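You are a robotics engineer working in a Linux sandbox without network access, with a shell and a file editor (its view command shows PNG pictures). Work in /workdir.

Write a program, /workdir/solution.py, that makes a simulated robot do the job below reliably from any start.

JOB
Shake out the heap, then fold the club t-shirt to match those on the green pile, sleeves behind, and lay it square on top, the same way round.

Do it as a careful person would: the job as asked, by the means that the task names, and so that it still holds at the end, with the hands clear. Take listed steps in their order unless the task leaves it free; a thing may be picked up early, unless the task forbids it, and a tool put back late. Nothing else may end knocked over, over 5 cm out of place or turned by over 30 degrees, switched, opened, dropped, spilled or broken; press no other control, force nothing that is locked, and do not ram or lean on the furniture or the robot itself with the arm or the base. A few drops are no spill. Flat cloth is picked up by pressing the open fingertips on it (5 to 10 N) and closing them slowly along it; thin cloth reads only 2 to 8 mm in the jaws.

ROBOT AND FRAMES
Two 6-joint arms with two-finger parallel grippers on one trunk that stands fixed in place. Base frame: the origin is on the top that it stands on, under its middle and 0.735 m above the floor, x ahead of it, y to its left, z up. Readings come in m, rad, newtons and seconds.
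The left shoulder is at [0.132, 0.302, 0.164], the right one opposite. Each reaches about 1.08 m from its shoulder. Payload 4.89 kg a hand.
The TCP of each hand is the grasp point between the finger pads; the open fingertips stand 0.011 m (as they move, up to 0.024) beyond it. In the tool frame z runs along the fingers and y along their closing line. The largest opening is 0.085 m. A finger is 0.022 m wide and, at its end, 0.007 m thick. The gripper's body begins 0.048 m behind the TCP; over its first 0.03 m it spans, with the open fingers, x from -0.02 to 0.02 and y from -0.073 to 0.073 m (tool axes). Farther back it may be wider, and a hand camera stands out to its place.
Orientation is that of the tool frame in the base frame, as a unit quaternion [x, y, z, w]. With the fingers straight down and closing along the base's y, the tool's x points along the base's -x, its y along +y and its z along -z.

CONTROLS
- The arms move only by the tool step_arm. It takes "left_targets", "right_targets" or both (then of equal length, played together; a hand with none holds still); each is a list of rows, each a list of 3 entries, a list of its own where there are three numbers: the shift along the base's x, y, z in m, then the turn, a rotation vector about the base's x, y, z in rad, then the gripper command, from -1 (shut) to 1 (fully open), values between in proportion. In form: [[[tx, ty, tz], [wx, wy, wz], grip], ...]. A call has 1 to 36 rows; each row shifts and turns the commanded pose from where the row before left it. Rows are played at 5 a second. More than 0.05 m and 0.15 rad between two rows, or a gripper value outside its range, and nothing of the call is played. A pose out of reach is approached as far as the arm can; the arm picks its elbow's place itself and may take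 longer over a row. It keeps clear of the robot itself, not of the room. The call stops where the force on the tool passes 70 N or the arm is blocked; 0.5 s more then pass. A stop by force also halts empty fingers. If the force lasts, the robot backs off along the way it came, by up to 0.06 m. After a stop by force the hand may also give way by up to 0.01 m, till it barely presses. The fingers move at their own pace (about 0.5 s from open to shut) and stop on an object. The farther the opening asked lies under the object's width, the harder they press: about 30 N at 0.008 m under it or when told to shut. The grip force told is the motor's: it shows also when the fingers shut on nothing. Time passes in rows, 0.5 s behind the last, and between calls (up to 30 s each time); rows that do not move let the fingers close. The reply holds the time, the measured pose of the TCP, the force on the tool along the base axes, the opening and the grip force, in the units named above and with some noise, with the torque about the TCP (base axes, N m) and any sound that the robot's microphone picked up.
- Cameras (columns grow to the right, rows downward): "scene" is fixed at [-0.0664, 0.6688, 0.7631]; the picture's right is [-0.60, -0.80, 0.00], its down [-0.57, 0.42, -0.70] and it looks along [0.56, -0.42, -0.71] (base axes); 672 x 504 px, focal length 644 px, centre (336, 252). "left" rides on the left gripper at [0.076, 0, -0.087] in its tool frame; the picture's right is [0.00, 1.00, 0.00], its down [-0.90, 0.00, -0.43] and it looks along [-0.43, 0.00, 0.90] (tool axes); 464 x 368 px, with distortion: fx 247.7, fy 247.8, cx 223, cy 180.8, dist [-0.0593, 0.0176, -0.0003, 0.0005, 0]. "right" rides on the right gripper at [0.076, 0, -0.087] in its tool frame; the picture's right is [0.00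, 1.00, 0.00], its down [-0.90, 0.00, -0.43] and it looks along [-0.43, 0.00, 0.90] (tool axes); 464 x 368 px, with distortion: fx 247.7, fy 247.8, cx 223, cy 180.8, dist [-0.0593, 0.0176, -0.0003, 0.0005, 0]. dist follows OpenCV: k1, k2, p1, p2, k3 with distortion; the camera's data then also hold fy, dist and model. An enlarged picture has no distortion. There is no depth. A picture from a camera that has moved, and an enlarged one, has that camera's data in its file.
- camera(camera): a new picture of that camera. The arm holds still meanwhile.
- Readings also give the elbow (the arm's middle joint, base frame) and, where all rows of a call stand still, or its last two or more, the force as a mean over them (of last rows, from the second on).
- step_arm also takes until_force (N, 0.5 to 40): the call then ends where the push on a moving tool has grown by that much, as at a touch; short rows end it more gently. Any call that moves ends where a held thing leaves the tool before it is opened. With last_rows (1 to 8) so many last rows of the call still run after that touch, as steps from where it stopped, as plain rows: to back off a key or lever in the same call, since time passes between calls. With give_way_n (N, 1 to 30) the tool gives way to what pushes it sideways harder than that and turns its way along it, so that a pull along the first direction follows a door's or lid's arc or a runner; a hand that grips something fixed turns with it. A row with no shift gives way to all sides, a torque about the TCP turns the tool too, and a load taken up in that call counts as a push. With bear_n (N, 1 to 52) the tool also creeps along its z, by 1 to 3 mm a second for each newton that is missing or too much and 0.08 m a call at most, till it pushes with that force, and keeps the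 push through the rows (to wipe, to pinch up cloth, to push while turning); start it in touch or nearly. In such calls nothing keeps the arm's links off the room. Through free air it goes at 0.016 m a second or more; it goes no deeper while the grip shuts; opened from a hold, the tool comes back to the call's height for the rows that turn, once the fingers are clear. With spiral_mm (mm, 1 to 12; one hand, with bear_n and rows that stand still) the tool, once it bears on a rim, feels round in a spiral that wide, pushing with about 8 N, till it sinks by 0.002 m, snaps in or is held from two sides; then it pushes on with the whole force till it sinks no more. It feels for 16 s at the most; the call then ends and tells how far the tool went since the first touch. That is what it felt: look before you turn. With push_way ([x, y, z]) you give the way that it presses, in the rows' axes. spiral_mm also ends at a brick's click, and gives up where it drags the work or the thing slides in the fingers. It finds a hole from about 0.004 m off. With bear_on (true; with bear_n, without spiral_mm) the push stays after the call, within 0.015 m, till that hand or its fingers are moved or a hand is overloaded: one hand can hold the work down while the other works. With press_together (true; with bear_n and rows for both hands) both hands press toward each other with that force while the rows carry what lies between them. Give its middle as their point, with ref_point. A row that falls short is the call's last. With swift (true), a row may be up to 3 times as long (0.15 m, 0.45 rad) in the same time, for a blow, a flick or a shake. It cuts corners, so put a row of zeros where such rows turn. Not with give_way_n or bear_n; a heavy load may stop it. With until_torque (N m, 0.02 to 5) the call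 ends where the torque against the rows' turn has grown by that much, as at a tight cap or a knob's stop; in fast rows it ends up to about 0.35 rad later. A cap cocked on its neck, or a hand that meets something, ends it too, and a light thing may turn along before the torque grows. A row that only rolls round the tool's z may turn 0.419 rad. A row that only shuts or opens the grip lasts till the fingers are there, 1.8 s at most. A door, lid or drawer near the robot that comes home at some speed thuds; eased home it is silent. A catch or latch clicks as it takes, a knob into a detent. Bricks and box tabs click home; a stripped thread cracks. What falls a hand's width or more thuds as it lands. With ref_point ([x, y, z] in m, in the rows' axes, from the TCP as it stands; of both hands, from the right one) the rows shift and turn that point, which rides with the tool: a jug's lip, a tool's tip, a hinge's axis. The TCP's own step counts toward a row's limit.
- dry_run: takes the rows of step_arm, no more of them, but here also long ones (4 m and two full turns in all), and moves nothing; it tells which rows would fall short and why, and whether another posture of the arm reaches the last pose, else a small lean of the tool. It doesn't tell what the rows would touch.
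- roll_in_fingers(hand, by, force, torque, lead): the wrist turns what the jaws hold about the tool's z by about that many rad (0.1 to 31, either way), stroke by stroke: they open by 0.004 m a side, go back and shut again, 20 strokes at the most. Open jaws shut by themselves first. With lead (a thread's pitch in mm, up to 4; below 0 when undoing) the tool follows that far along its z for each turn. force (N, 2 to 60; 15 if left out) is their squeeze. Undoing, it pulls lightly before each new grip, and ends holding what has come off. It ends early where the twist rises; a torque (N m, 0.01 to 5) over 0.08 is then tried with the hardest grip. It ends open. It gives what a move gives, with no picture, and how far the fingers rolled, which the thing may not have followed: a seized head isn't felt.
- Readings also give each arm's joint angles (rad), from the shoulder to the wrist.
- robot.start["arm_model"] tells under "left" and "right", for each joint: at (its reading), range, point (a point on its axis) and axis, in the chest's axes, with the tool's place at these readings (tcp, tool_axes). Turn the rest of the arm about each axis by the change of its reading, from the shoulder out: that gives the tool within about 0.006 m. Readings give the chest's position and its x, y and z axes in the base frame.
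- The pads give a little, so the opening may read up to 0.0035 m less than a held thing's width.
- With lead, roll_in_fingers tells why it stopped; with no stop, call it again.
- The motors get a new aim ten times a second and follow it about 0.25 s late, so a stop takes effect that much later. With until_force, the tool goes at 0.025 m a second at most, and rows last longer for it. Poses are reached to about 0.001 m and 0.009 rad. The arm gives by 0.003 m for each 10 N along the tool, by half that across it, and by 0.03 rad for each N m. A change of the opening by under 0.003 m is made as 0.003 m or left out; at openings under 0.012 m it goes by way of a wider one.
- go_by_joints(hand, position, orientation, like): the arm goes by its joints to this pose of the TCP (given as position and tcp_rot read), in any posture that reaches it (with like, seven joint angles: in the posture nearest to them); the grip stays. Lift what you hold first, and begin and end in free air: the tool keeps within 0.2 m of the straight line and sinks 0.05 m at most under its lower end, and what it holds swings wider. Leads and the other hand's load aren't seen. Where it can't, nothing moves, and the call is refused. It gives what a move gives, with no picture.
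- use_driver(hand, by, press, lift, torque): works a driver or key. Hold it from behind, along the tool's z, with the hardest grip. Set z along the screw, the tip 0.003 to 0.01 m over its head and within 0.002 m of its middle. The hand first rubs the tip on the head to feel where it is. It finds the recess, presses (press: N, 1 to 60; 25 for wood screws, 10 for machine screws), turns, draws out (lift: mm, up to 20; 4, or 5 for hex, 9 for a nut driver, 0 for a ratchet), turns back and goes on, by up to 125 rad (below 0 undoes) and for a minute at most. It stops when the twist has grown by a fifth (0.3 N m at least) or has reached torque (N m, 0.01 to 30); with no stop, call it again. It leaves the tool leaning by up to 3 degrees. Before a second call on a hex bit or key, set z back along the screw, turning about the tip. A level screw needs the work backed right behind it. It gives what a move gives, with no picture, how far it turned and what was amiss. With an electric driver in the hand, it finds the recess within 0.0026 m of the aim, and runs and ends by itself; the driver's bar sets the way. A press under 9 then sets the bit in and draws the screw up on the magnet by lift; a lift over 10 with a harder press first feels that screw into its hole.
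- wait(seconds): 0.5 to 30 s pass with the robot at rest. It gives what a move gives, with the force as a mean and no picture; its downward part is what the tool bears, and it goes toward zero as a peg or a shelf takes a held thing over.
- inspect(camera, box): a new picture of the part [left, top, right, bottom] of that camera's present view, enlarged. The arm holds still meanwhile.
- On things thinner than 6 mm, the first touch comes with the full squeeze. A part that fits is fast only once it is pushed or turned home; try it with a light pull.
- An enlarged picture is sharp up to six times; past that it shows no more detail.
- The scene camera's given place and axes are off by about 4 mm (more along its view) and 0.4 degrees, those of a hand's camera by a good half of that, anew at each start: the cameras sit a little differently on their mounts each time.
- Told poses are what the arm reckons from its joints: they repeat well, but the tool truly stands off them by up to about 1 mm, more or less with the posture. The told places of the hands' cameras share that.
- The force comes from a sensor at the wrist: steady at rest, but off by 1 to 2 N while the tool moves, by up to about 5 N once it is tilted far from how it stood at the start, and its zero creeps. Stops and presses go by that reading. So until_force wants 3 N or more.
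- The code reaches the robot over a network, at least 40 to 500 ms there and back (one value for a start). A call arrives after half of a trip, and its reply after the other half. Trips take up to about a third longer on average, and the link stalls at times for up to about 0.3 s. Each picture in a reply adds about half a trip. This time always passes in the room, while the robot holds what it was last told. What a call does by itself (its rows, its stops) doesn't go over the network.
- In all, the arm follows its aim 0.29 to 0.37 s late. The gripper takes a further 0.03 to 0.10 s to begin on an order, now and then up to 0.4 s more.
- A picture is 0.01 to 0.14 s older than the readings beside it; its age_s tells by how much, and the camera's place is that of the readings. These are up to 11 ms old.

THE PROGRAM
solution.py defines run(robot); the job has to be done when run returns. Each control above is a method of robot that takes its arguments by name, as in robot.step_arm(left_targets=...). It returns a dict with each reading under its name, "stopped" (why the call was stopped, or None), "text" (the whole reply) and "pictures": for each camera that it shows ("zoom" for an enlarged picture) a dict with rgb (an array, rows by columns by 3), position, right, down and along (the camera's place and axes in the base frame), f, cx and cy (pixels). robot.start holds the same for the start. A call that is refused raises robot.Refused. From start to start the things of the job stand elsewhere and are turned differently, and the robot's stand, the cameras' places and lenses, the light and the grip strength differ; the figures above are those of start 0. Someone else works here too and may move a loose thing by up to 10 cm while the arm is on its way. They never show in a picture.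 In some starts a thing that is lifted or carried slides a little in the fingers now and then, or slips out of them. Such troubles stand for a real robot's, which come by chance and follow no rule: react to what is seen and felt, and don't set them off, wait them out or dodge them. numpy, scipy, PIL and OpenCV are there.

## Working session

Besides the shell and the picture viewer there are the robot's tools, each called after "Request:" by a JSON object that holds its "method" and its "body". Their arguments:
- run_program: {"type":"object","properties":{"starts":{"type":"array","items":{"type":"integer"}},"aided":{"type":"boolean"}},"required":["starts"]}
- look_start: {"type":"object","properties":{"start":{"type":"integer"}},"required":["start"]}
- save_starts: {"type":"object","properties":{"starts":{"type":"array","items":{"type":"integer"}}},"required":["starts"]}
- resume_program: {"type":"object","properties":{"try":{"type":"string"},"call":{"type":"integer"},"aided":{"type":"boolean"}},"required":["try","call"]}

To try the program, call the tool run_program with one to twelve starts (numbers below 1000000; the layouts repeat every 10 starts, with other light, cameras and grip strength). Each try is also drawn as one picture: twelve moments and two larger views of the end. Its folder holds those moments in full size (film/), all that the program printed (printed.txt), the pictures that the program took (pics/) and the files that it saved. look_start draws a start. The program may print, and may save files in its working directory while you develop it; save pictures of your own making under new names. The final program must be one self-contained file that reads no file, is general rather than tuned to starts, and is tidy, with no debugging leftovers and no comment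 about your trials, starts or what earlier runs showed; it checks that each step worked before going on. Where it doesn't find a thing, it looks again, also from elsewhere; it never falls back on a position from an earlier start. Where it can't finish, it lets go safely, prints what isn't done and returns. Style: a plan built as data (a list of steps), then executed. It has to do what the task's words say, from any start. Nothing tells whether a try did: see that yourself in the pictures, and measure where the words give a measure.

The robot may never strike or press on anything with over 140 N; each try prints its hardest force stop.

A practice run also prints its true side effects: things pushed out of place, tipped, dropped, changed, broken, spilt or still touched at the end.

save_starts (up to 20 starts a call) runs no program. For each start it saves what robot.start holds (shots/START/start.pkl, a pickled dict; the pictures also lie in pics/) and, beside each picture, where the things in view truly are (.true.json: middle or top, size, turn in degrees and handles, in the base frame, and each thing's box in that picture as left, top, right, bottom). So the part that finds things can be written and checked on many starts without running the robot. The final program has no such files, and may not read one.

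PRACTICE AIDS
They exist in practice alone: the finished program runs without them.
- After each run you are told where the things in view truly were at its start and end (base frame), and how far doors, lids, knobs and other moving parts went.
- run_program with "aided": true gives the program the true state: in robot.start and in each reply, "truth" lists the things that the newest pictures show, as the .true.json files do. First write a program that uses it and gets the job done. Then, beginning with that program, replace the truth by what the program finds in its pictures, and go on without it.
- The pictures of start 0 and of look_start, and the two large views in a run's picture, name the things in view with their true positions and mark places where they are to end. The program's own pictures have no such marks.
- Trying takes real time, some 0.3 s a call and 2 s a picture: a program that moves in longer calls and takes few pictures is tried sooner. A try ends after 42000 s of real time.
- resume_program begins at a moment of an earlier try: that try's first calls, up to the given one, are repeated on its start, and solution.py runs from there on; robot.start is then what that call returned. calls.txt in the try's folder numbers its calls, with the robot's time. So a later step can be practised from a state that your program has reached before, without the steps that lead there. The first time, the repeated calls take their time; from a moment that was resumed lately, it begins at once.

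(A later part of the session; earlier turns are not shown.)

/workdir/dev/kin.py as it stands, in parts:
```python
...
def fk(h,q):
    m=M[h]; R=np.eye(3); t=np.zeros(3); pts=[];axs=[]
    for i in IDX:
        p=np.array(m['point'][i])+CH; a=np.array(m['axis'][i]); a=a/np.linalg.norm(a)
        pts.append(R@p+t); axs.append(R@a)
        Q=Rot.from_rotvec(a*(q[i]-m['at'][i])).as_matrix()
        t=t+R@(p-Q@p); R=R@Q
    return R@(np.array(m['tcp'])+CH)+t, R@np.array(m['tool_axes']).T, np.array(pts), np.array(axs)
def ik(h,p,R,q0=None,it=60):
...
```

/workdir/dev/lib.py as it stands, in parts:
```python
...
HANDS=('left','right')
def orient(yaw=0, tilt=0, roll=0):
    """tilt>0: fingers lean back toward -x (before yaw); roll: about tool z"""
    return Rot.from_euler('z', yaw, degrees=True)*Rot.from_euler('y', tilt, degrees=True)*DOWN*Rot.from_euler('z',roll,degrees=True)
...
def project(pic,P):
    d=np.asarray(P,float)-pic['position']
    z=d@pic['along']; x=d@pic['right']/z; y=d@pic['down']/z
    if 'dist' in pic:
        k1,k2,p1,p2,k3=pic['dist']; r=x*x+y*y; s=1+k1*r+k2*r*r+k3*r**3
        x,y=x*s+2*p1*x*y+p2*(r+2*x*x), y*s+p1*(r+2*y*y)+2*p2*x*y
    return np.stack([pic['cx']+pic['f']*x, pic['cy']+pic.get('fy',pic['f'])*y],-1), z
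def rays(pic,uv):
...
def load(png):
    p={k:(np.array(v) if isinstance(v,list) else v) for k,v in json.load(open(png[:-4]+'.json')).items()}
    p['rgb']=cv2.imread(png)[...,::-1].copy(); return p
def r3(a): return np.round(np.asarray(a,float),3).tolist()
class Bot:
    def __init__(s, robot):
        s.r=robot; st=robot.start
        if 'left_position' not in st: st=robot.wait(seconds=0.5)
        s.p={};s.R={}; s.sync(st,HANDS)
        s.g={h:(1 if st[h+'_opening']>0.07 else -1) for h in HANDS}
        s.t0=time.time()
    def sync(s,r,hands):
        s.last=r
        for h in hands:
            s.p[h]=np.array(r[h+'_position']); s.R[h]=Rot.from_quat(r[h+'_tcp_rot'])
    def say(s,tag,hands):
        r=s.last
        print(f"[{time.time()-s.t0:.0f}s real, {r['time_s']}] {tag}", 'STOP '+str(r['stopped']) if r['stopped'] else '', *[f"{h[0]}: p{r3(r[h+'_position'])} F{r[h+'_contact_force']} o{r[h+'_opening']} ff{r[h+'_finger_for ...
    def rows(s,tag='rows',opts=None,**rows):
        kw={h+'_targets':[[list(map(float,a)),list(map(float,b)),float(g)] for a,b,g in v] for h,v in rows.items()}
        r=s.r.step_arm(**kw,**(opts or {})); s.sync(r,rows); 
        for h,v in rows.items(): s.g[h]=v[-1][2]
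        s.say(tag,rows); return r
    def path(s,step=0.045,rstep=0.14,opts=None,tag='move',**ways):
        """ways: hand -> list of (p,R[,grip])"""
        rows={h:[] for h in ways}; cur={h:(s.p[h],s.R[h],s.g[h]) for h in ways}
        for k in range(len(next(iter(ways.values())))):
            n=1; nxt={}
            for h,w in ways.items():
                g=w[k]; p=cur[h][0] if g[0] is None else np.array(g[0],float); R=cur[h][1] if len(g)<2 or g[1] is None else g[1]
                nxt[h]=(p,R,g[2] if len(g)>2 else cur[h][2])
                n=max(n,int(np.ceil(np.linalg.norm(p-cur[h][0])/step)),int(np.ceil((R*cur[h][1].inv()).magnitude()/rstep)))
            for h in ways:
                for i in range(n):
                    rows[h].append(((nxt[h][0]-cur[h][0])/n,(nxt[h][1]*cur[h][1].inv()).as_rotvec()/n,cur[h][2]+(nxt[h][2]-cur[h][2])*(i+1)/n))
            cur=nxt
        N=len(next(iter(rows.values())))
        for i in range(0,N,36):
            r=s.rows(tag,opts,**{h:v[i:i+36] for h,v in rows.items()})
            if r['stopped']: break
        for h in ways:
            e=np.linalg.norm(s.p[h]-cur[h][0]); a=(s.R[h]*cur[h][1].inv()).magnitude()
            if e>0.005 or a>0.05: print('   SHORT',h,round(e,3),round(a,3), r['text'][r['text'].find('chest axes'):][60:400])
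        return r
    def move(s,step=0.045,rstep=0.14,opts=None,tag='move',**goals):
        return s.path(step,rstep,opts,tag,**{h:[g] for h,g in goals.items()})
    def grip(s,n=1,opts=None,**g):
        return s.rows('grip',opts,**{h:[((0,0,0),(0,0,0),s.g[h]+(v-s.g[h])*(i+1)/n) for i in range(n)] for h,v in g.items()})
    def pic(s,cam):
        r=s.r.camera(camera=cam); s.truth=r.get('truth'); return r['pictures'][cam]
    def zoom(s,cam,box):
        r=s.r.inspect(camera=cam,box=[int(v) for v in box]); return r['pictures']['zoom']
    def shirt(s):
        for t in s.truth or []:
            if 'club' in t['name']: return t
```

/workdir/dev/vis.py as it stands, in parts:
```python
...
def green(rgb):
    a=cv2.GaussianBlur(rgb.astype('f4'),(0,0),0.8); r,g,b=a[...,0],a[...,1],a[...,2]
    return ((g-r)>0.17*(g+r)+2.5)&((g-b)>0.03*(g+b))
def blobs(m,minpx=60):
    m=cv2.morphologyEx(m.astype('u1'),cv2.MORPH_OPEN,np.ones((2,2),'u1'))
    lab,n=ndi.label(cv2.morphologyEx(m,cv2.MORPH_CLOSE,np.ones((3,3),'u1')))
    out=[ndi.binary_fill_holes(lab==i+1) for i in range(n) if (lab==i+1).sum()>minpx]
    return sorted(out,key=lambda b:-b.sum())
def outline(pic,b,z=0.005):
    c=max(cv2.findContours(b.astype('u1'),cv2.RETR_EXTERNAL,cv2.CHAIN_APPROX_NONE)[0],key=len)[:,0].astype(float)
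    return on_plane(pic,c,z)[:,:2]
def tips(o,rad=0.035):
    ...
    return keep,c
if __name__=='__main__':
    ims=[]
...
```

View /workdir/m.png

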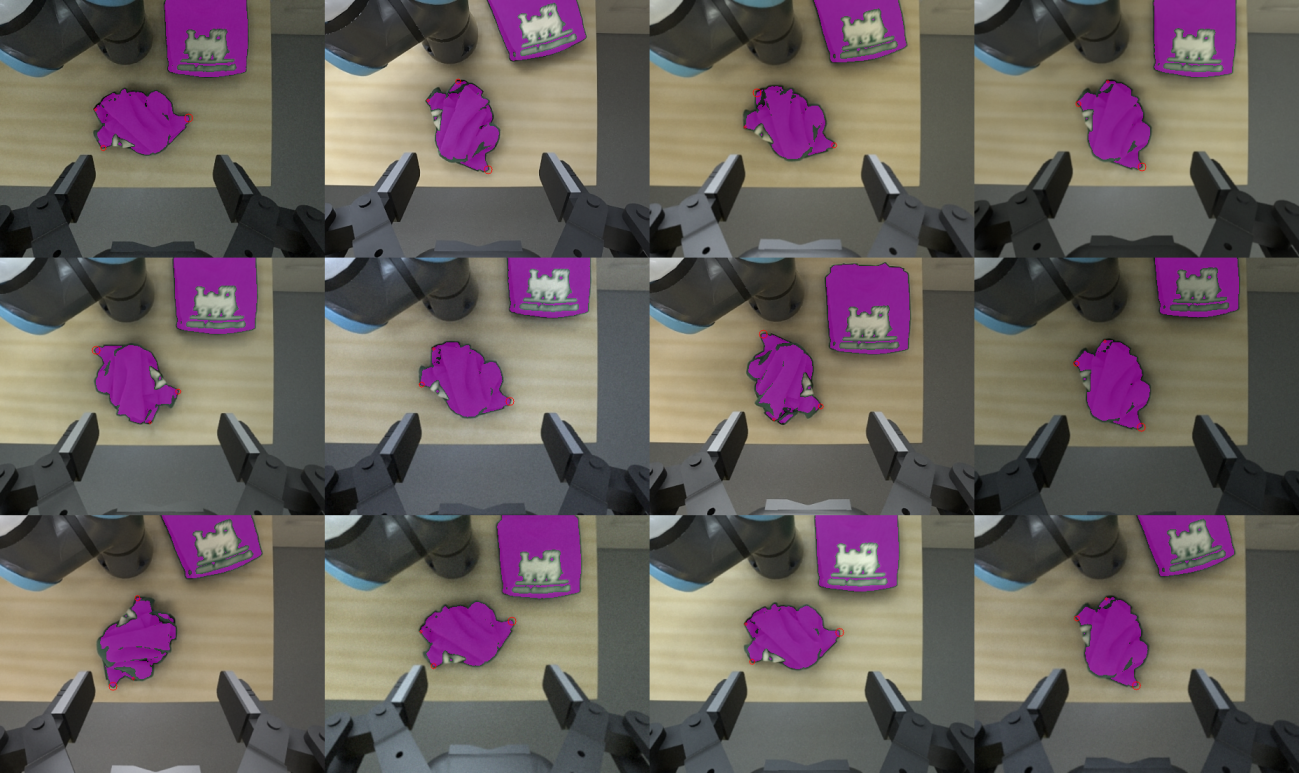

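```bash
cd /workdir/dev && cat >> lib.py <<'EOF'

BASE={'left':np.array([0.06,0.42]),'right':np.array([0.06,-0.42])}
SIDE={'left':1,'right':-1}
OTHER={'left':'right','right':'left'}
def heading(h,p):
    d=np.asarray(p,float)[:2]-BASE[h]
    return np.degrees(np.arctan2(d[1],d[0])+SIDE[h]*np.arcsin(min(1,0.133/np.linalg.norm(d))))
def natural(h,p,tilt=0,roll=0):
    return orient(heading(h,p),-tilt,roll)
def cam_pose(c,yaw,pitch):
    """camera at c looking toward azimuth yaw, pitch degrees up from straight down"""
    R=orient(yaw,-(pitch-25.5)); return np.array(c,float)-R.apply([0.076,0,-0.087]),R
def ext(o):
    return 0.024-0.0572+np.sqrt(0.0572**2-(o/2-0.005)**2)
def gcmd(o): return float(np.clip(o/0.085*2-1,-1,1))
def unit(v): v=np.asarray(v,float); return v/np.linalg.norm(v)
def tri(ps,ds):
    A=sum(np.eye(3)-np.outer(d,d) for d in ds); bb=sum((np.eye(3)-np.outer(d,d))@p for p,d in zip(ps,ds))
    x=np.linalg.solve(A,bb); return x,max(np.linalg.norm(np.cross(x-p,d)) for p,d in zip(ps,ds))
LOG=None
def log(*a):
    global LOG
    if LOG is None: LOG=open('log.txt','a')
    print(*a,file=LOG,flush=True)
def start_no():
    import re
    return int(os.environ.get('START') or re.search(r'start(\d+)',os.getcwd()).group(1))
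EOF
python3 - <<'EOF'
s=open('/workdir/dev/lib.py').read()
s=s.replace('''        print(f"[{time.time()-s.t0:.0f}s real, {r['time_s']}] {tag}"''','''        log(f"[{time.time()-s.t0:.0f}s real, {r['time_s']}] {tag}"''').replace(" for h in hands],flush=True)"," for h in hands])").replace("print('   SHORT'","log('   SHORT'")
s=s.replace("s.truth=r.get('truth'); return r['pictures'][cam]","s.truth=r.get('truth'); s.tell('pic '+cam); return r['pictures'][cam]")
s=s.replace("    def shirt(s):","""    def tell(s,tag=''):
        t=s.shirt()
        log('   ',tag,*([t.get(k) for k in ('own_corners','neck','lies_open')] if t else []))
    def shirt(s):""")
s=s.replace("        s.last=r\n","        s.last=r; s.truth=r.get('truth')\n")
open('/workdir/dev/lib.py','w').write(s)
s=open('/workdir/dev/vis.py').read()
s=s.replace("return ((g-r)>0.17*(g+r)+2.5)&((g-b)>0.03*(g+b))","return ((g-r)>0.12*(g+r)+2.0)&((g-b)>0.02*(g+b))")
open('/workdir/dev/vis.py','w').write(s)
EOF
cat > mock.py <<'EOF'
import sys,os,pickle,numpy as np,cv2
sys.path.insert(0,'/workdir/dev')
from lib import *
from kin import *
class Mock:
    class Refused(Exception): pass
    def __init__(s,n):
        s.n=n; s.start=pickle.load(open(f'/workdir/shots/{n%10}/start.pkl','rb')); st=s.start
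        s.q={h:np.array(st[h+'_joint angles']) for h in HANDS}; s.o={h:0.085 for h in HANDS}; s.t=0; s.npic=0
    def reply(s):
        r={'stopped':None,'text':'chest axes','time_s':round(s.t,1),'pictures':{}}
        for h in HANDS:
            P,Q,pts,_=fk(h,s.q[h]); r.update({h+'_position':P.tolist(),h+'_tcp_rot':Rot.from_matrix(Q).as_quat().tolist(),h+'_contact_force':[0,0,0],h+'_opening':round(s.o[h],4),h+'_finger_force':0,h+'_joint angles':s.q[h].tolist()})
        H=[h for h in HANDS if s.o[h]<0.02]
        top=max([np.array(r[h+'_position']) for h in H],key=lambda p:p[2]) if H else np.array([0.3,0,0.7]); s.top=top
        r['truth']=[{'name':'green club t-shirt','own_corners':[r3(top),r3(top+[0.08,0.05,-0.33]),r3(top+[-0.05,0,-0.4]),r3(top+[0,0,-0.62])],'neck':r3(top),'lies_open':0}]
        return r
    def step_arm(s,left_targets=None,right_targets=None,**o):
        k=3 if o.get('swift') else 1
        T={h:v for h,v in (('left',left_targets),('right',right_targets)) if v}
        assert len({len(v) for v in T.values()})==1
        for h,rows in T.items():
            assert 1<=len(rows)<=36
            P,Q,_,_=fk(h,s.q[h]); Q=Rot.from_matrix(Q); worst=jump=0
            for t,w,g in rows:
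                assert np.linalg.norm(t)<=0.05*k+1e-9 and -1<=g<=1,(t,g)
                assert np.linalg.norm(w)<=0.15*k+1e-9 or (np.linalg.norm(w)<=0.419 and np.linalg.norm(t)==0),w
                P=P+t; Q=Rot.from_rotvec(w)*Q; q,e=ik(h,P,Q,s.q[h]); worst=max(worst,e); jump=max(jump,np.abs(q-s.q[h]).max()); s.q[h]=q; s.o[h]=max(0.004,(g+1)/2*0.085)
            if worst>0.003 or jump>0.35*k: log('   MOCK',h,'err %.3f jump %.2f'%(worst,jump))
        s.t+=0.2*len(rows)+0.8; return s.reply()
    def wait(s,seconds): s.t+=seconds+0.3; return s.reply()
    def camera(s,camera):
        s.t+=0.4; r=s.reply(); s.npic+=1
        if s.npic==1: p=load(f'/workdir/runs/006_start{s.n}/pics/002_left.png')
        else:
            p=dict(s.start['pictures'][camera]); p['rgb']=np.full_like(p['rgb'],120)
            if camera!='scene':
                P,Q,_,_=fk(camera,s.q[camera]); p.update(position=P+Q@[0.076,0,-0.087],right=Q@[0,1,0],down=Q@[-0.9025,0,-0.4305],along=Q@[-0.4305,0,0.9025])
                for z in np.arange(0,0.62,0.004):
                    uv,d=project(p,s.top-[0,0,z])
                    if d>0.05 and np.abs(uv).max()<900: cv2.circle(p['rgb'],tuple(int(v) for v in uv),int(min(z,0.62-z)*0.3*248/d)+1,(25,70,45),-1)
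        r['pictures']={camera:p}; return r
    def inspect(s,camera,box):
        r=s.camera(camera); r['pictures']={'zoom':r['pictures'][camera]}; return r
if __name__=='__main__':
    import importlib.util
    n=int(sys.argv[1]); os.environ['START']=str(n); os.makedirs('/tmp/mock',exist_ok=True); os.chdir('/tmp/mock')
    if os.path.exists('log.txt'): os.remove('log.txt')
    sp=importlib.util.spec_from_file_location('solution','/workdir/solution.py'); m=importlib.util.module_from_spec(sp); sp.loader.exec_module(m)
    m.run(Mock(n))
EOF
cat > prim.py <<'EOF'
from vis import *
Z3=np.zeros(3)
def wrap(a,period=360): return (a+period/2)%period-period/2
def pinch_yaw(h,p,close_dir_deg,prefer=0):
    """tool yaw whose jaws close along close_dir_deg, nearest the natural heading"""
    n=heading(h,p)+prefer; return n+wrap(close_dir_deg-90-n,180)
def pinch(b,force=7,n=5,**goals):
    """hands already over their points with jaws set"""
    b.move(step=0.04,**{h:([*b.p[h][:2],ext(o)+z+0.004],) for h,(o,z) in goals.items()})
    b.rows('press',dict(bear_n=force),**{h:[(Z3,Z3,gcmd(o))]*3+[(Z3,Z3,gcmd(o*(1-(i+1)/n))) for i in range(n)] for h,(o,z) in goals.items()})
def hang_pose(h,z=0.80,tilt=50,roll=0,xy=(0.30,0.14)):
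    p=np.array([xy[0],xy[1]*SIDE[h],z]); return p,natural(h,p,tilt,roll)
def view_pose(h,z=0.45):
    return cam_pose([0.36,0.34*SIDE[h],z],-90*SIDE[h],90)
def shake(b,hands,amp=(0,0,-0.12),n=2):
    a=np.array(amp,float)
    b.rows('shake',dict(swift=True),**{h:[(a,Z3,-1),(Z3,Z3,-1),(-a,Z3,-1),(Z3,Z3,-1)]*n for h in hands})
def lowest(pic,top):
    m=green(pic['rgb']); v,u=np.mgrid[:m.shape[0],:m.shape[1]]
    d=rays(pic,np.stack([u,v],-1)); c=pic['position']; n=unit(np.r_[(top-c)[:2],0])
    P=c+d*(((top-c)@n)/np.maximum(d@n,1e-3))[...,None]
    off=np.linalg.norm((P-top)[...,:2],axis=-1)
    bs=blobs(m&(off<0.2)&(P[...,2]>0.0))
    if not bs: return None
    bl=max(bs,key=lambda k:(k&(off<0.08)).sum())
    z=np.where(bl,P[...,2],9); sel=z<z.min()+0.008
    q=P[sel].mean(0); q[2]=z.min(); return q,c,unit(q-c)
def take_lowest(b,h,tilt=75,up=0.018):
    top=b.p[OTHER[h]]
    a=lowest(b.pic(h),top); q=a[0]
    R=natural(h,q,tilt); b.move(**{h:(q-0.11*R.apply([0,0,1])+[0,0,0.01],R,1)})
    c=lowest(b.pic(h),top); x,e=tri([a[1],c[1]],[a[2],c[2]]); log('    tip',r3(a[0]),r3(c[0]),r3(x),round(e,4))
    g=x+[0,0,up]; zt=R.apply([0,0,1])
    b.path(step=0.035,**{h:[(g-0.06*zt,R),(g+0.002*zt,R),(None,None,-1),(None,None,-1),(None,None,-1)]})
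    b.tell('taken'); return g
def top_pics(b):
    b.move(left=([0.27,0.22,0.42],orient(0,25),1),right=([0.27,-0.22,0.42],orient(0,25),1))
    b.pic('left'); b.pic('right')
    b.move(left=([0.35,0.40,0.42],orient(0,25),1),right=([0.30,0.0,0.45],orient(0,25),1))
    b.pic('right')
    for box in ([80,40,250,175],[200,40,370,175],[80,140,250,275],[200,140,370,275]): b.zoom('right',box)
EOF
cat > ../solution.py <<'EOF'
import sys; sys.path.insert(0,'/workdir/dev')
from prim import *
V={1:('tip','flat'),3:('tip','flatout'),0:('tip','diag'),8:('tip','diagfling'),5:('top','diag2'),9:('neck','flatfling')}
def stretch_pose(w,x=0.33,z=0.6,tilt=20):
    return {h:(np.array([x,SIDE[h]*w/2,z]),orient(-90*SIDE[h],-tilt)) for h in HANDS}
def lay(b,w,mode):
    S=lambda x,z,t=20:stretch_pose(w,x,z,t)
    if 'fling' in mode:
        b.move(**S(0.26,0.56))
        rows=[(0.10,0,0.0),(0.14,0,0.02),(0.10,0,0),(0,0,-0.05),(-0.06,0,-0.13),(-0.08,0,-0.12),(-0.08,0,-0.1),(-0.06,0,-0.06)]
        b.rows('fling',dict(swift=True),**{h:[(r,Z3,-1) for r in rows] for h in HANDS})
        way=[S(0.2,0.06),S(0.12,0.035)]
    elif 'out' in mode:
        way=[S(0.2,0.55),S(0.2,0.42),S(0.3,0.2),S(0.45,0.04)]
    else:
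        way=[S(0.56,0.5),S(0.56,0.1),S(0.45,0.06),S(0.13,0.035)]
    b.path(**{h:[s[h] for s in way] for h in HANDS}); b.pic('scene')
    b.path(**{h:[(None,None,0.2),(None,None,0.2),(b.p[h]+[0,SIDE[h]*0.03,0.06],),(b.p[h]+[0.1,SIDE[h]*0.03,0.2],)] for h in HANDS})
def run(robot):
    first,mode=V[start_no()]; b=Bot(robot)
    b.move(left=([0.33,0.50,0.35],orient(0,25)),right=view_pose('right'))
    p=b.pic('left'); bl=min(blobs(green(p['rgb'])),key=lambda k:np.linalg.norm(outline(p,k).mean(0)-[0.3,0.45]))
    T,c=tips(outline(p,bl,0.01))
    if first=='top':
        R=natural('left',c); b.move(left=([*c,0.12],R,gcmd(0.04))); b.move(left=([*c,0.075],)); b.grip(2,left=-1)
    else:
        _,_,t,d=T[1 if first=='neck' else 0]; d=unit(d+unit(t-c)); g=t-0.02*d
        R=orient(pinch_yaw('left',g,np.degrees(np.arctan2(d[1],d[0]))+90))
        b.move(left=([*g,0.09],R,gcmd(0.06))); b.pic('left')
        pinch(b,left=(0.06,0.006))
    b.path(left=[(b.p['left']+[0,0,0.15],),([0.32,0.3,0.5],natural('left',[0.32,0.3],10)),hang_pose('left')])
    b.pic('right'); shake(b,['left'])
    g=take_lowest(b,'right')
    if 'diag' in mode and mode!='diag2':
        D=np.linalg.norm(b.p['left']-b.p['right']); log('D',D)
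    else:
        pr,Rr=hang_pose('right',0.69,0,0,(0.28,0.16)) if mode!='diag2' else hang_pose('right')
        b.path(left=[([0.3,0.25,0.55],natural('left',[0.3,0.25],20),-1),(None,None,1),(None,None,1),view_pose('left')],
               right=[([0.3,-0.05,0.55],natural('right',[0.3,-0.05],20)),(None,),(None,),(pr,Rr)])
        b.pic('left')
        if mode=='diag2':
            shake(b,['right']); take_lowest(b,'left'); D=np.linalg.norm(b.p['left']-b.p['right']); log('D',D)
        else:
            shake(b,['right'],n=1); b.pic('left')
            C=np.array(b.shirt()['own_corners'][:2]); k=int(np.argmin(C[:,2])); v=C[k]-b.p['right']
            want=heading('left',b.p['right'])+180; turn=wrap(want-np.degrees(np.arctan2(v[1],v[0]))); turn=float(np.clip(turn,-165,165)); log('turn',turn)
            for f in (0.5,1):
                b.move(right=(None,Rot.from_euler('z',turn*f,degrees=True)*Rr)); b.pic('left')
            q=np.array(b.shirt()['own_corners'][k]); R=natural('left',q,70); zt=R.apply([0,0,1])
            b.move(left=(q-0.11*zt,R)); b.pic('left')
            q=np.array(b.shirt()['own_corners'][k])
            b.path(step=0.035,left=[(q-0.06*zt,R),(q+0.012*zt,R),(None,None,-1),(None,None,-1),(None,None,-1)]); b.tell('taken')
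            D=np.linalg.norm(b.p['left']-b.p['right']); log('D',D)
    S=stretch_pose(D-0.04,0.33,0.58)
    b.move(**{h:((S[h][0]+b.p[h])/2+[0,SIDE[h]*0.03,0],natural(h,(S[h][0]+b.p[h])/2,25)) for h in HANDS})
    b.move(**S); b.pic('scene')
    b.rows('stretch',dict(until_force=4),**{h:[((0,SIDE[h]*0.005,0),Z3,-1)]*8 for h in HANDS})
    w=b.p['left'][1]-b.p['right'][1]-0.005; log('w',w)
    b.move(**stretch_pose(w,0.33,0.58)); shake(b,HANDS); b.pic('scene'); b.pic('left')
    lay(b,w,mode); top_pics(b)
    print(mode,'real',round(time.time()-b.t0),'w',round(w,3))
EOF
for n in 1 3 0 8 5 9; do echo == $n; python3 mock.py $n 2>&1 | tail -5; grep -B1 -A1 MOCK /tmp/mock/log.txt | grep -v '^    pic' | cut -c1-220; tail -3 /tmp/mock/log.txt | cut -c1-30; done
```

```text
== 1
flat real 1 w 0.383
   MOCK right err 0.000 jump 0.40
[0s real, 3.6] move  l: p[0.33, 0.5, 0.349] F[0, 0, 0] o0.085 ff0 j[-0.57, -0.3, 0.0, 1.78, 1.1, 1.8, -0.53] r: p[0.36, -0.229, 0.481] F[0, 0, 0] o0.085 ff0 j[-0.55, -0.42, 0.0, 1.72, 0.46, 0.69, -2.53]
--
   MOCK right err 0.000 jump 0.89
[0s real, 20.8] move  r: p[0.237, 0.054, 0.223] F[0, 0, 0] o0.085 ff0 j[0.94, 0.31, 0.0, 2.58, 4.2, 1.57, -0.0]
--
   MOCK left err 0.000 jump 0.80
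[0s real, 38.2] move  l: p[0.291, -0.033, 0.398] F[0, 0, 0] o0.085 ff0 j[0.83, -0.28, 0.0, 2.34, 3.29, 1.57, -0.0]
--
   MOCK left err 0.040 jump 0.33
   MOCK right err 0.041 jump 0.33
[0s real, 59.8] move  l: p[0.145, 0.189, 0.067] F[0, 0, 0] o0.004 ff0 j[0.15, -1.22, 0.0, 2.86, 1.76, 1.23, -1.41] r: p[0.145, -0.189, 0.067] F[0, 0, 0] o0.004 ff0 j[0.15, -1.21, 0.0, 2.86, 1.76, 1.23, -1.41]
--
   MOCK left err 0.000 jump 0.39
   MOCK right err 0.000 jump 0.39
[0s real, 62.6] move  l: p[0.245, 0.219, 0.267] F[0, 0, 0] o0.051 ff0 j[-0.11, -0.89, 0.0, 2.31, 1.44, 1.21, -1.69] r: p[0.245, -0.219, 0.267] F[0, 0, 0] o0.051 ff0 j[-0.11, -0.89, 0.0, 2.31, 1.44, 1.21, -1.69]
    pic right [[0.3, 0.0, 0.7]
[0s real, 68.6] move  l: p[0.3
    pic right [[0.3, 0.0, 0.7]
== 3
flatout real 0 w 0.383
   MOCK right err 0.000 jump 0.35
[0s real, 3.6] move  l: p[0.33, 0.501, 0.35] F[0, 0, 0] o0.085 ff0 j[-0.57, -0.3, 0.0, 1.78, 1.1, 1.8, -0.53] r: p[0.36, -0.229, 0.482] F[0, 0, 0] o0.085 ff0 j[-0.55, -0.42, 0.0, 1.71, 0.46, 0.69, -2.53]
--
   MOCK right err 0.000 jump 0.89
[0s real, 21.0] move  r: p[0.237, 0.054, 0.222] F[0, 0, 0] o0.085 ff0 j[0.94, 0.31, 0.0, 2.58, 4.2, 1.57, -0.0]
--
   MOCK left err 0.000 jump 0.80
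[0s real, 38.4] move  l: p[0.291, -0.033, 0.398] F[0, 0, 0] o0.085 ff0 j[0.83, -0.28, 0.0, 2.34, 3.29, 1.57, -0.0]
    pic right [[0.3, 0.0, 0.7]
[0s real, 67.0] move  l: p[0.3
    pic right [[0.3, 0.0, 0.7]
== 0
diag real 0 w 0.633
   MOCK right err 0.000 jump 0.36
[0s real, 3.6] move  l: p[0.33, 0.5, 0.35] F[0, 0, 0] o0.085 ff0 j[-0.57, -0.3, 0.0, 1.78, 1.1, 1.8, -0.53] r: p[0.36, -0.229, 0.481] F[0, 0, 0] o0.085 ff0 j[-0.55, -0.42, 0.0, 1.72, 0.46, 0.69, -2.53]
--
   MOCK right err 0.000 jump 0.88
[0s real, 23.4] move  r: p[0.237, 0.054, 0.224] F[0, 0, 0] o0.085 ff0 j[0.94, 0.31, 0.0, 2.58, 4.19, 1.57, -0.0]
--
   MOCK left err 0.151 jump 0.54
   MOCK right err 0.151 jump 0.54
[0s real, 44.0] move  l: p[0.184, 0.278, 0.066] F[0, 0, 0] o0.004 ff0 j[-1.39, -1.52, 0.0, 2.74, 0.59, 1.51, -2.89] r: p[0.184, -0.278, 0.066] F[0, 0, 0] o0.004 ff0 j[-1.39, -1.52, 0.0, 2.74, 0.59, 1.51, -2.89]
--
   MOCK left err 0.000 jump 0.37
   MOCK right err 0.000 jump 0.37
[0s real, 46.8] move  l: p[0.284, 0.308, 0.266] F[0, 0, 0] o0.051 ff0 j[-0.73, -0.73, 0.0, 2.23, 1.02, 1.15, -2.32] r: p[0.284, -0.308, 0.266] F[0, 0, 0] o0.051 ff0 j[-0.72, -0.73, 0.0, 2.23, 1.02, 1.15, -2.32]
    pic right [[0.3, 0.0, 0.7]
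[0s real, 52.8] move  l: p[0.3
    pic right [[0.3, 0.0, 0.7]
== 8
diagfling real 0 w 0.633
   MOCK right err 0.000 jump 0.40
[0s real, 3.6] move  l: p[0.33, 0.5, 0.35] F[0, 0, 0] o0.085 ff0 j[-0.57, -0.3, 0.0, 1.78, 1.1, 1.8, -0.53] r: p[0.36, -0.229, 0.482] F[0, 0, 0] o0.085 ff0 j[-0.55, -0.42, 0.0, 1.71, 0.46, 0.69, -2.53]
--
   MOCK right err 0.000 jump 0.89
[0s real, 20.8] move  r: p[0.237, 0.054, 0.224] F[0, 0, 0] o0.085 ff0 j[0.94, 0.31, 0.0, 2.58, 4.19, 1.57, -0.0]
--
[0s real, 39.0] fling  l: p[0.32, 0.317, 0.12] F[0, 0, 0] o0.004 ff0 j[-0.46, -0.59, 0.0, 2.56, 1.82, 1.26, -2.06] r: p[0.32, -0.317, 0.12] F[0, 0, 0] o0.004 ff0 j[-0.46, -0.59, 0.0, 2.56, 1.82, 1.26, -2.06]
   MOCK left err 0.120 jump 0.56
   MOCK right err 0.120 jump 0.56
[0s real, 40.8] move  l: p[0.177, 0.262, 0.075] F[0, 0, 0] o0.004 ff0 j[-1.65, -1.66, 0.0, 2.71, 0.33, 1.69, -3.05] r: p[0.177, -0.262, 0.075] F[0, 0, 0] o0.004 ff0 j[-1.65, -1.66, 0.0, 2.71, 0.33, 1.69, -3.05]
--
   MOCK left err 0.000 jump 0.40
   MOCK right err 0.000 jump 0.40
[0s real, 43.6] move  l: p[0.277, 0.292, 0.275] F[0, 0, 0] o0.051 ff0 j[-0.74, -0.72, 0.0, 2.22, 0.91, 1.11, -2.33] r: p[0.277, -0.292, 0.275] F[0, 0, 0] o0.051 ff0 j[-0.74, -0.72, 0.0, 2.22, 0.91, 1.11, -2.33]
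    pic right [[0.3, 0.0, 0.7]
[0s real, 49.6] move  l: p[0.3
    pic right [[0.3, 0.0, 0.7]
== 5
diag2 real 1 w 0.634
   MOCK right err 0.000 jump 0.38
[0s real, 3.6] move  l: p[0.33, 0.5, 0.35] F[0, 0, 0] o0.085 ff0 j[-0.57, -0.3, 0.0, 1.78, 1.1, 1.8, -0.53] r: p[0.36, -0.229, 0.482] F[0, 0, 0] o0.085 ff0 j[-0.55, -0.42, 0.0, 1.71, 0.46, 0.69, -2.53]
--
   MOCK right err 0.000 jump 0.89
[0s real, 19.2] move  r: p[0.237, 0.054, 0.224] F[0, 0, 0] o0.085 ff0 j[0.94, 0.31, 0.0, 2.58, 4.2, 1.57, -0.0]
--
   MOCK left err 0.000 jump 0.89
[0s real, 33.0] move  l: p[0.239, -0.054, 0.223] F[0, 0, 0] o0.085 ff0 j[0.94, 0.31, 0.0, 2.58, 4.2, 1.57, -0.0]
--
   MOCK left err 0.151 jump 0.54
   MOCK right err 0.151 jump 0.54
[1s real, 53.6] move  l: p[0.184, 0.278, 0.066] F[0, 0, 0] o0.004 ff0 j[-1.39, -1.52, 0.0, 2.74, 0.59, 1.52, -2.9] r: p[0.184, -0.278, 0.065] F[0, 0, 0] o0.004 ff0 j[-1.39, -1.52, 0.0, 2.74, 0.59, 1.51, -2.9]
--
   MOCK left err 0.000 jump 0.36
   MOCK right err 0.000 jump 0.36
[1s real, 56.4] move  l: p[0.284, 0.308, 0.265] F[0, 0, 0] o0.051 ff0 j[-0.73, -0.73, 0.0, 2.23, 1.02, 1.15, -2.32] r: p[0.284, -0.308, 0.265] F[0, 0, 0] o0.051 ff0 j[-0.73, -0.73, 0.0, 2.23, 1.02, 1.15, -2.32]
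    pic right [[0.3, 0.0, 0.7]
[1s real, 62.4] move  l: p[0.3
    pic right [[0.3, 0.0, 0.7]
== 9
flatfling real 1 w 0.383
   MOCK right err 0.000 jump 0.36
[0s real, 3.6] move  l: p[0.33, 0.5, 0.35] F[0, 0, 0] o0.085 ff0 j[-0.57, -0.3, 0.0, 1.78, 1.1, 1.8, -0.53] r: p[0.36, -0.228, 0.481] F[0, 0, 0] o0.085 ff0 j[-0.55, -0.42, 0.0, 1.72, 0.46, 0.69, -2.53]
--
   MOCK right err 0.000 jump 0.89
[0s real, 20.8] move  r: p[0.238, 0.054, 0.223] F[0, 0, 0] o0.085 ff0 j[0.94, 0.31, 0.0, 2.58, 4.2, 1.57, -0.0]
--
   MOCK left err 0.000 jump 0.80
[0s real, 38.2] move  l: p[0.291, -0.033, 0.398] F[0, 0, 0] o0.085 ff0 j[0.83, -0.28, 0.0, 2.34, 3.29, 1.57, -0.0]
--
[0s real, 57.4] fling  l: p[0.32, 0.191, 0.12] F[0, 0, 0] o0.004 ff0 j[0.04, -0.4, 0.0, 2.53, 2.15, 1.22, -1.52] r: p[0.32, -0.191, 0.12] F[0, 0, 0] o0.004 ff0 j[0.04, -0.4, 0.0, 2.53, 2.15, 1.22, -1.52]
   MOCK left err 0.039 jump 0.30
   MOCK right err 0.039 jump 0.30
[0s real, 59.2] move  l: p[0.133, 0.189, 0.067] F[0, 0, 0] o0.004 ff0 j[0.16, -1.3, 0.0, 2.86, 1.69, 1.23, -1.4] r: p[0.133, -0.189, 0.067] F[0, 0, 0] o0.004 ff0 j[0.16, -1.29, 0.0, 2.86, 1.69, 1.23, -1.4]
--
   MOCK left err 0.003 jump 0.45
   MOCK right err 0.003 jump 0.45
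[0s real, 62.0] move  l: p[0.233, 0.219, 0.267] F[0, 0, 0] o0.051 ff0 j[-0.12, -0.93, 0.0, 2.31, 1.4, 1.21, -1.7] r: p[0.233, -0.219, 0.267] F[0, 0, 0] o0.051 ff0 j[-0.12, -0.93, 0.0, 2.31, 1.4, 1.21, -1.7]
    pic right [[0.3, 0.0, 0.7]
[0s real, 68.0] move  l: p[0.3
    pic right [[0.3, 0.0, 0.7]
```

```bash
cd /workdir/dev && python3 - <<'EOF'
s=open('prim.py').read()
s=s.replace("def hang_pose(h,z=0.80,tilt=50,roll=0,xy=(0.30,0.14)):","def hang_pose(h,z=0.80,tilt=38,roll=0,xy=(0.35,0.24)):")
s=s.replace("    return cam_pose([0.36,0.34*SIDE[h],z],-90*SIDE[h],90)","""    q=np.array([0.35,-0.24*SIDE[h]]); a=heading(h,q)-12*SIDE[h]
    return cam_pose([*(q-0.43*np.array([np.cos(np.radians(a)),np.sin(np.radians(a))])),z],a,90)""")
open('prim.py','w').write(s)
s=open('../solution.py').read()
s=s.replace("""    S=lambda x,z,t=20:stretch_pose(w,x,z,t)
    if 'fling' in mode:""","""    S=lambda x,z,t=0:stretch_pose(w,x,z,t)
    if mode=='diagfling':
        b.move(**S(0.52,0.5))
        rows=[(-0.10,0,0.0),(-0.12,0,0.0),(-0.04,0,-0.03),(0,0,-0.1),(0.04,0,-0.13),(0.06,0,-0.1),(0.06,0,-0.06)]
        b.rows('fling',dict(swift=True),**{h:[(r,Z3,-1) for r in rows] for h in HANDS})
        way=[S(0.45,0.04)]
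    elif 'diag' in mode:
        way=[S(0.24,0.5),S(0.24,0.33),S(0.46,0.04)] if mode=='diag' else [S(0.56,0.45),S(0.56,0.1),S(0.45,0.06),S(0.27,0.035)]
    elif 'fling' in mode:""")
s=s.replace("way=[S(0.2,0.06),S(0.12,0.035)]","way=[S(0.2,0.06),S(0.12,0.035)]").replace("S(0.13,0.035)]","S(0.10,0.035)]").replace("(0.28,0.16)","(0.33,0.22)")
s=s.replace("def stretch_pose(w,x=0.33,z=0.6,tilt=20):","def stretch_pose(w,x=0.33,z=0.6,tilt=10):")
open('../solution.py','w').write(s)
EOF
for n in 1 3 0 8 5 9; do echo == $n; python3 mock.py $n 2>&1 | tail -5; grep -A1 MOCK /tmp/mock/log.txt | grep -v '^    pic' | grep -v '^--' | sed 's/F\[0, 0, 0\]//g; s/ff0//g' | cut -c1-200;  done
```

```text
== 1
    r=s.r.step_arm(**kw,**(opts or {})); s.sync(r,rows);
  File "/workdir/dev/mock.py", line 26, in step_arm
    assert np.linalg.norm(t)<=0.05*k+1e-9 and -1<=g<=1,(t,g)
           ^^^^^^^^^^^^^^^^^^^^^^^^^^^^^^^^^^^^^^^^^^^
AssertionError: ([0.005836188886653576, -0.00011270650313298149, 0.015419348511534814], 1.0000000000000002)
== 3
    r=s.r.step_arm(**kw,**(opts or {})); s.sync(r,rows);
  File "/workdir/dev/mock.py", line 26, in step_arm
    assert np.linalg.norm(t)<=0.05*k+1e-9 and -1<=g<=1,(t,g)
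           ^^^^^^^^^^^^^^^^^^^^^^^^^^^^^^^^^^^^^^^^^^^
AssertionError: ([-0.023332316143785215, -0.0001122467620478032, 0.014999960112570107], 1.0000000000000002)
== 0
    r=s.r.step_arm(**kw,**(opts or {})); s.sync(r,rows);
  File "/workdir/dev/mock.py", line 26, in step_arm
    assert np.linalg.norm(t)<=0.05*k+1e-9 and -1<=g<=1,(t,g)
           ^^^^^^^^^^^^^^^^^^^^^^^^^^^^^^^^^^^^^^^^^^^
AssertionError: ([-0.024165773559166714, -0.010569941342918533, 0.014999946901060173], 1.0000000000000002)
== 8
    r=s.r.step_arm(**kw,**(opts or {})); s.sync(r,rows);
  File "/workdir/dev/mock.py", line 26, in step_arm
    assert np.linalg.norm(t)<=0.05*k+1e-9 and -1<=g<=1,(t,g)
           ^^^^^^^^^^^^^^^^^^^^^^^^^^^^^^^^^^^^^^^^^^^
AssertionError: ([-0.023333018436057246, -0.010566617974690261, 0.015000339336275434], 1.0000000000000002)
== 5
    r=s.r.step_arm(**kw,**(opts or {})); s.sync(r,rows);
  File "/workdir/dev/mock.py", line 26, in step_arm
    assert np.linalg.norm(t)<=0.05*k+1e-9 and -1<=g<=1,(t,g)
           ^^^^^^^^^^^^^^^^^^^^^^^^^^^^^^^^^^^^^^^^^^^
AssertionError: ([-0.008331261412397642, -0.010582191234054482, 0.015419685340442383], 1.0000000000000002)
== 9
    r=s.r.step_arm(**kw,**(opts or {})); s.sync(r,rows);
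  File "/workdir/dev/mock.py", line 26, in step_arm
    assert np.linalg.norm(t)<=0.05*k+1e-9 and -1<=g<=1,(t,g)
           ^^^^^^^^^^^^^^^^^^^^^^^^^^^^^^^^^^^^^^^^^^^
AssertionError: ([0.004168672133987907, -0.00011301719103389239, 0.015418341015075707], 1.0000000000000002)
```

```bash
cd /workdir/dev && sed -i 's/list(map(float,b)),float(g)\]/list(map(float,b)),float(np.clip(g,-1,1))]/' lib.py
cat > mk.sh <<'EOF'
#!/bin/bash
for n in "$@"; do echo == $n; python3 /workdir/dev/mock.py $n 2>&1 | tail -5; grep -A1 MOCK /tmp/mock/log.txt | grep -v '^    pic' | grep -v '^--' | sed 's/F\[0, 0, 0\]//g; s/ff0//g; s/0s real, //' | cut -c1-200;  done
EOF
chmod +x mk.sh; ./mk.sh 1 3 0 8 5 9
```

```text
== 1
flat real 0 w 0.383
== 3
flatout real 0 w 0.383
== 0
diag real 0 w 0.634
== 8
diagfling real 0 w 0.634
== 5
diag2 real 0 w 0.634
== 9
flatfling real 0 w 0.383
```

Request:
{"method": "run_program", "body": {"starts": [1,3,0,8,5,9], "aided": true}}

```text
start 1: the program ran to its end; ended at 72 s after 44 calls; force stops 0; side effects: pressed on window with the arm or base; picture: runs/007_start1/film.png
truly, at the start (base frame, m): green club t-shirt middle [0.296, 0.457, 0.03], its own corners (two of the hem, then the upper outer ends) [[0.335, 0.527, 0.002], [0.271, 0.474, 0.005], [0.216, 0.489, 0.001], [0.396, 0.488, 0.001]], the middle of its top edge [0.249, 0.367, 0.009], 17% lying open
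truly, at the end (base frame, m): green club t-shirt middle [0.341, -0.016, 0.0], its own corners (two of the hem, then the upper outer ends) [[0.23, 0.284, 0.002], [0.453, 0.038, 0.002], [0.223, -0.297, 0.012], [0.482, 0.102, -0.102]], the middle of its top edge [0.463, -0.164, 0.003], 58% lying open
flat real 894 w 0.567

start 3: the program ran to its end; ended at 76 s after 44 calls; force stops 0; side effects: none; picture: runs/007_start3/film.png
truly, at the start (base frame, m): green club t-shirt middle [0.296, 0.457, 0.03], its own corners (two of the hem, then the upper outer ends) [[0.331, 0.529, 0.002], [0.27, 0.473, 0.005], [0.214, 0.485, 0.001], [0.394, 0.494, 0.001]], the middle of its top edge [0.253, 0.365, 0.009], 18% lying open
truly, at the end (base frame, m): green club t-shirt middle [0.376, -0.016, 0.008], its own corners (two of the hem, then the upper outer ends) [[0.471, 0.283, 0.003], [0.259, 0.029, 0.025], [0.453, -0.301, 0.004], [0.252, 0.107, 0.001]], the middle of its top edge [0.301, -0.157, 0.004], 51% lying open
flatout real 852 w 0.58

start 0: the program ran to its end; ended at 61 s after 33 calls; force stops 0; side effects: club tee on the floor; picture: runs/007_start0/film.png
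truly, at the start (base frame, m): green club t-shirt middle [0.289, 0.454, 0.03], its own corners (two of the hem, then the upper outer ends) [[0.24, 0.516, 0.002], [0.264, 0.437, 0.005], [0.229, 0.392, 0.001], [0.298, 0.558, 0.001]], the middle of its top edge [0.354, 0.375, 0.009], 17% lying open
truly, at the end (base frame, m): 
diag real 1179 w 0.438

start 8: the program ran to its end; ended at 55 s after 35 calls; force stops 0; side effects: none; picture: runs/007_start8/film.png
truly, at the start (base frame, m): green club t-shirt middle [0.301, 0.453, 0.03], its own corners (two of the hem, then the upper outer ends) [[0.381, 0.458, 0.002], [0.302, 0.483, 0.005], [0.285, 0.537, 0.001], [0.383, 0.386, 0.001]], the middle of its top edge [0.201, 0.444, 0.009], 18% lying open; folded green t-shirt middle [0.016, 0.643, 0.031], turned 110.0 degrees
truly, at the end (base frame, m): green club t-shirt middle [0.379, 0.102, 0.001], its own corners (two of the hem, then the upper outer ends) [[0.186, 0.29, 0.002], [0.18, -0.064, 0.01], [0.46, -0.09, -0.119], [0.444, 0.248, 0.017]], the middle of its top edge [0.36, 0.049, 0.007], 56% lying open
diagfling real 691 w 0.465

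start 5: the program ran to its end; ended at 64 s after 39 calls; force stops 0; side effects: pressed on window with the arm or base; picture: runs/007_start5/film.png
truly, at the start (base frame, m): green club t-shirt middle [0.292, 0.456, 0.03], its own corners (two of the hem, then the upper outer ends) [[0.28, 0.535, 0.002], [0.262, 0.455, 0.005], [0.209, 0.433, 0.001], [0.351, 0.542, 0.001]], the middle of its top edge [0.309, 0.356, 0.009], 17% lying open
truly, at the end (base frame, m): green club t-shirt middle [0.358, -0.048, 0.006], its own corners (two of the hem, then the upper outer ends) [[0.49, 0.144, -0.063], [0.329, 0.211, 0.002], [0.36, -0.177, 0.002], [0.454, -0.232, 0.001]], the middle of its top edge [0.301, -0.207, 0.006], 55% lying open
diag2 real 899 w 0.426

start 9: the program ran to its end; ended at 83 s after 46 calls; force stops 3, the hardest at 121 N; side effects: none; picture: runs/007_start9/film.png
truly, at the start (base frame, m): green club t-shirt middle [0.289, 0.452, 0.03], its own corners (two of the hem, then the upper outer ends) [[0.228, 0.505, 0.002], [0.267, 0.432, 0.005], [0.241, 0.381, 0.001], [0.278, 0.557, 0.001]], the middle of its top edge [0.367, 0.388, 0.009], 18% lying open
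truly, at the end (base frame, m): green club t-shirt middle [0.304, 0.056, 0.029], its own corners (two of the hem, then the upper outer ends) [[0.291, -0.074, 0.003], [0.275, -0.028, 0.021], [0.278, 0.056, 0.001], [0.348, 0.118, 0.013]], the middle of its top edge [0.33, 0.131, 0.014], 16% lying open
flatfling real 1081 w 0.051
```

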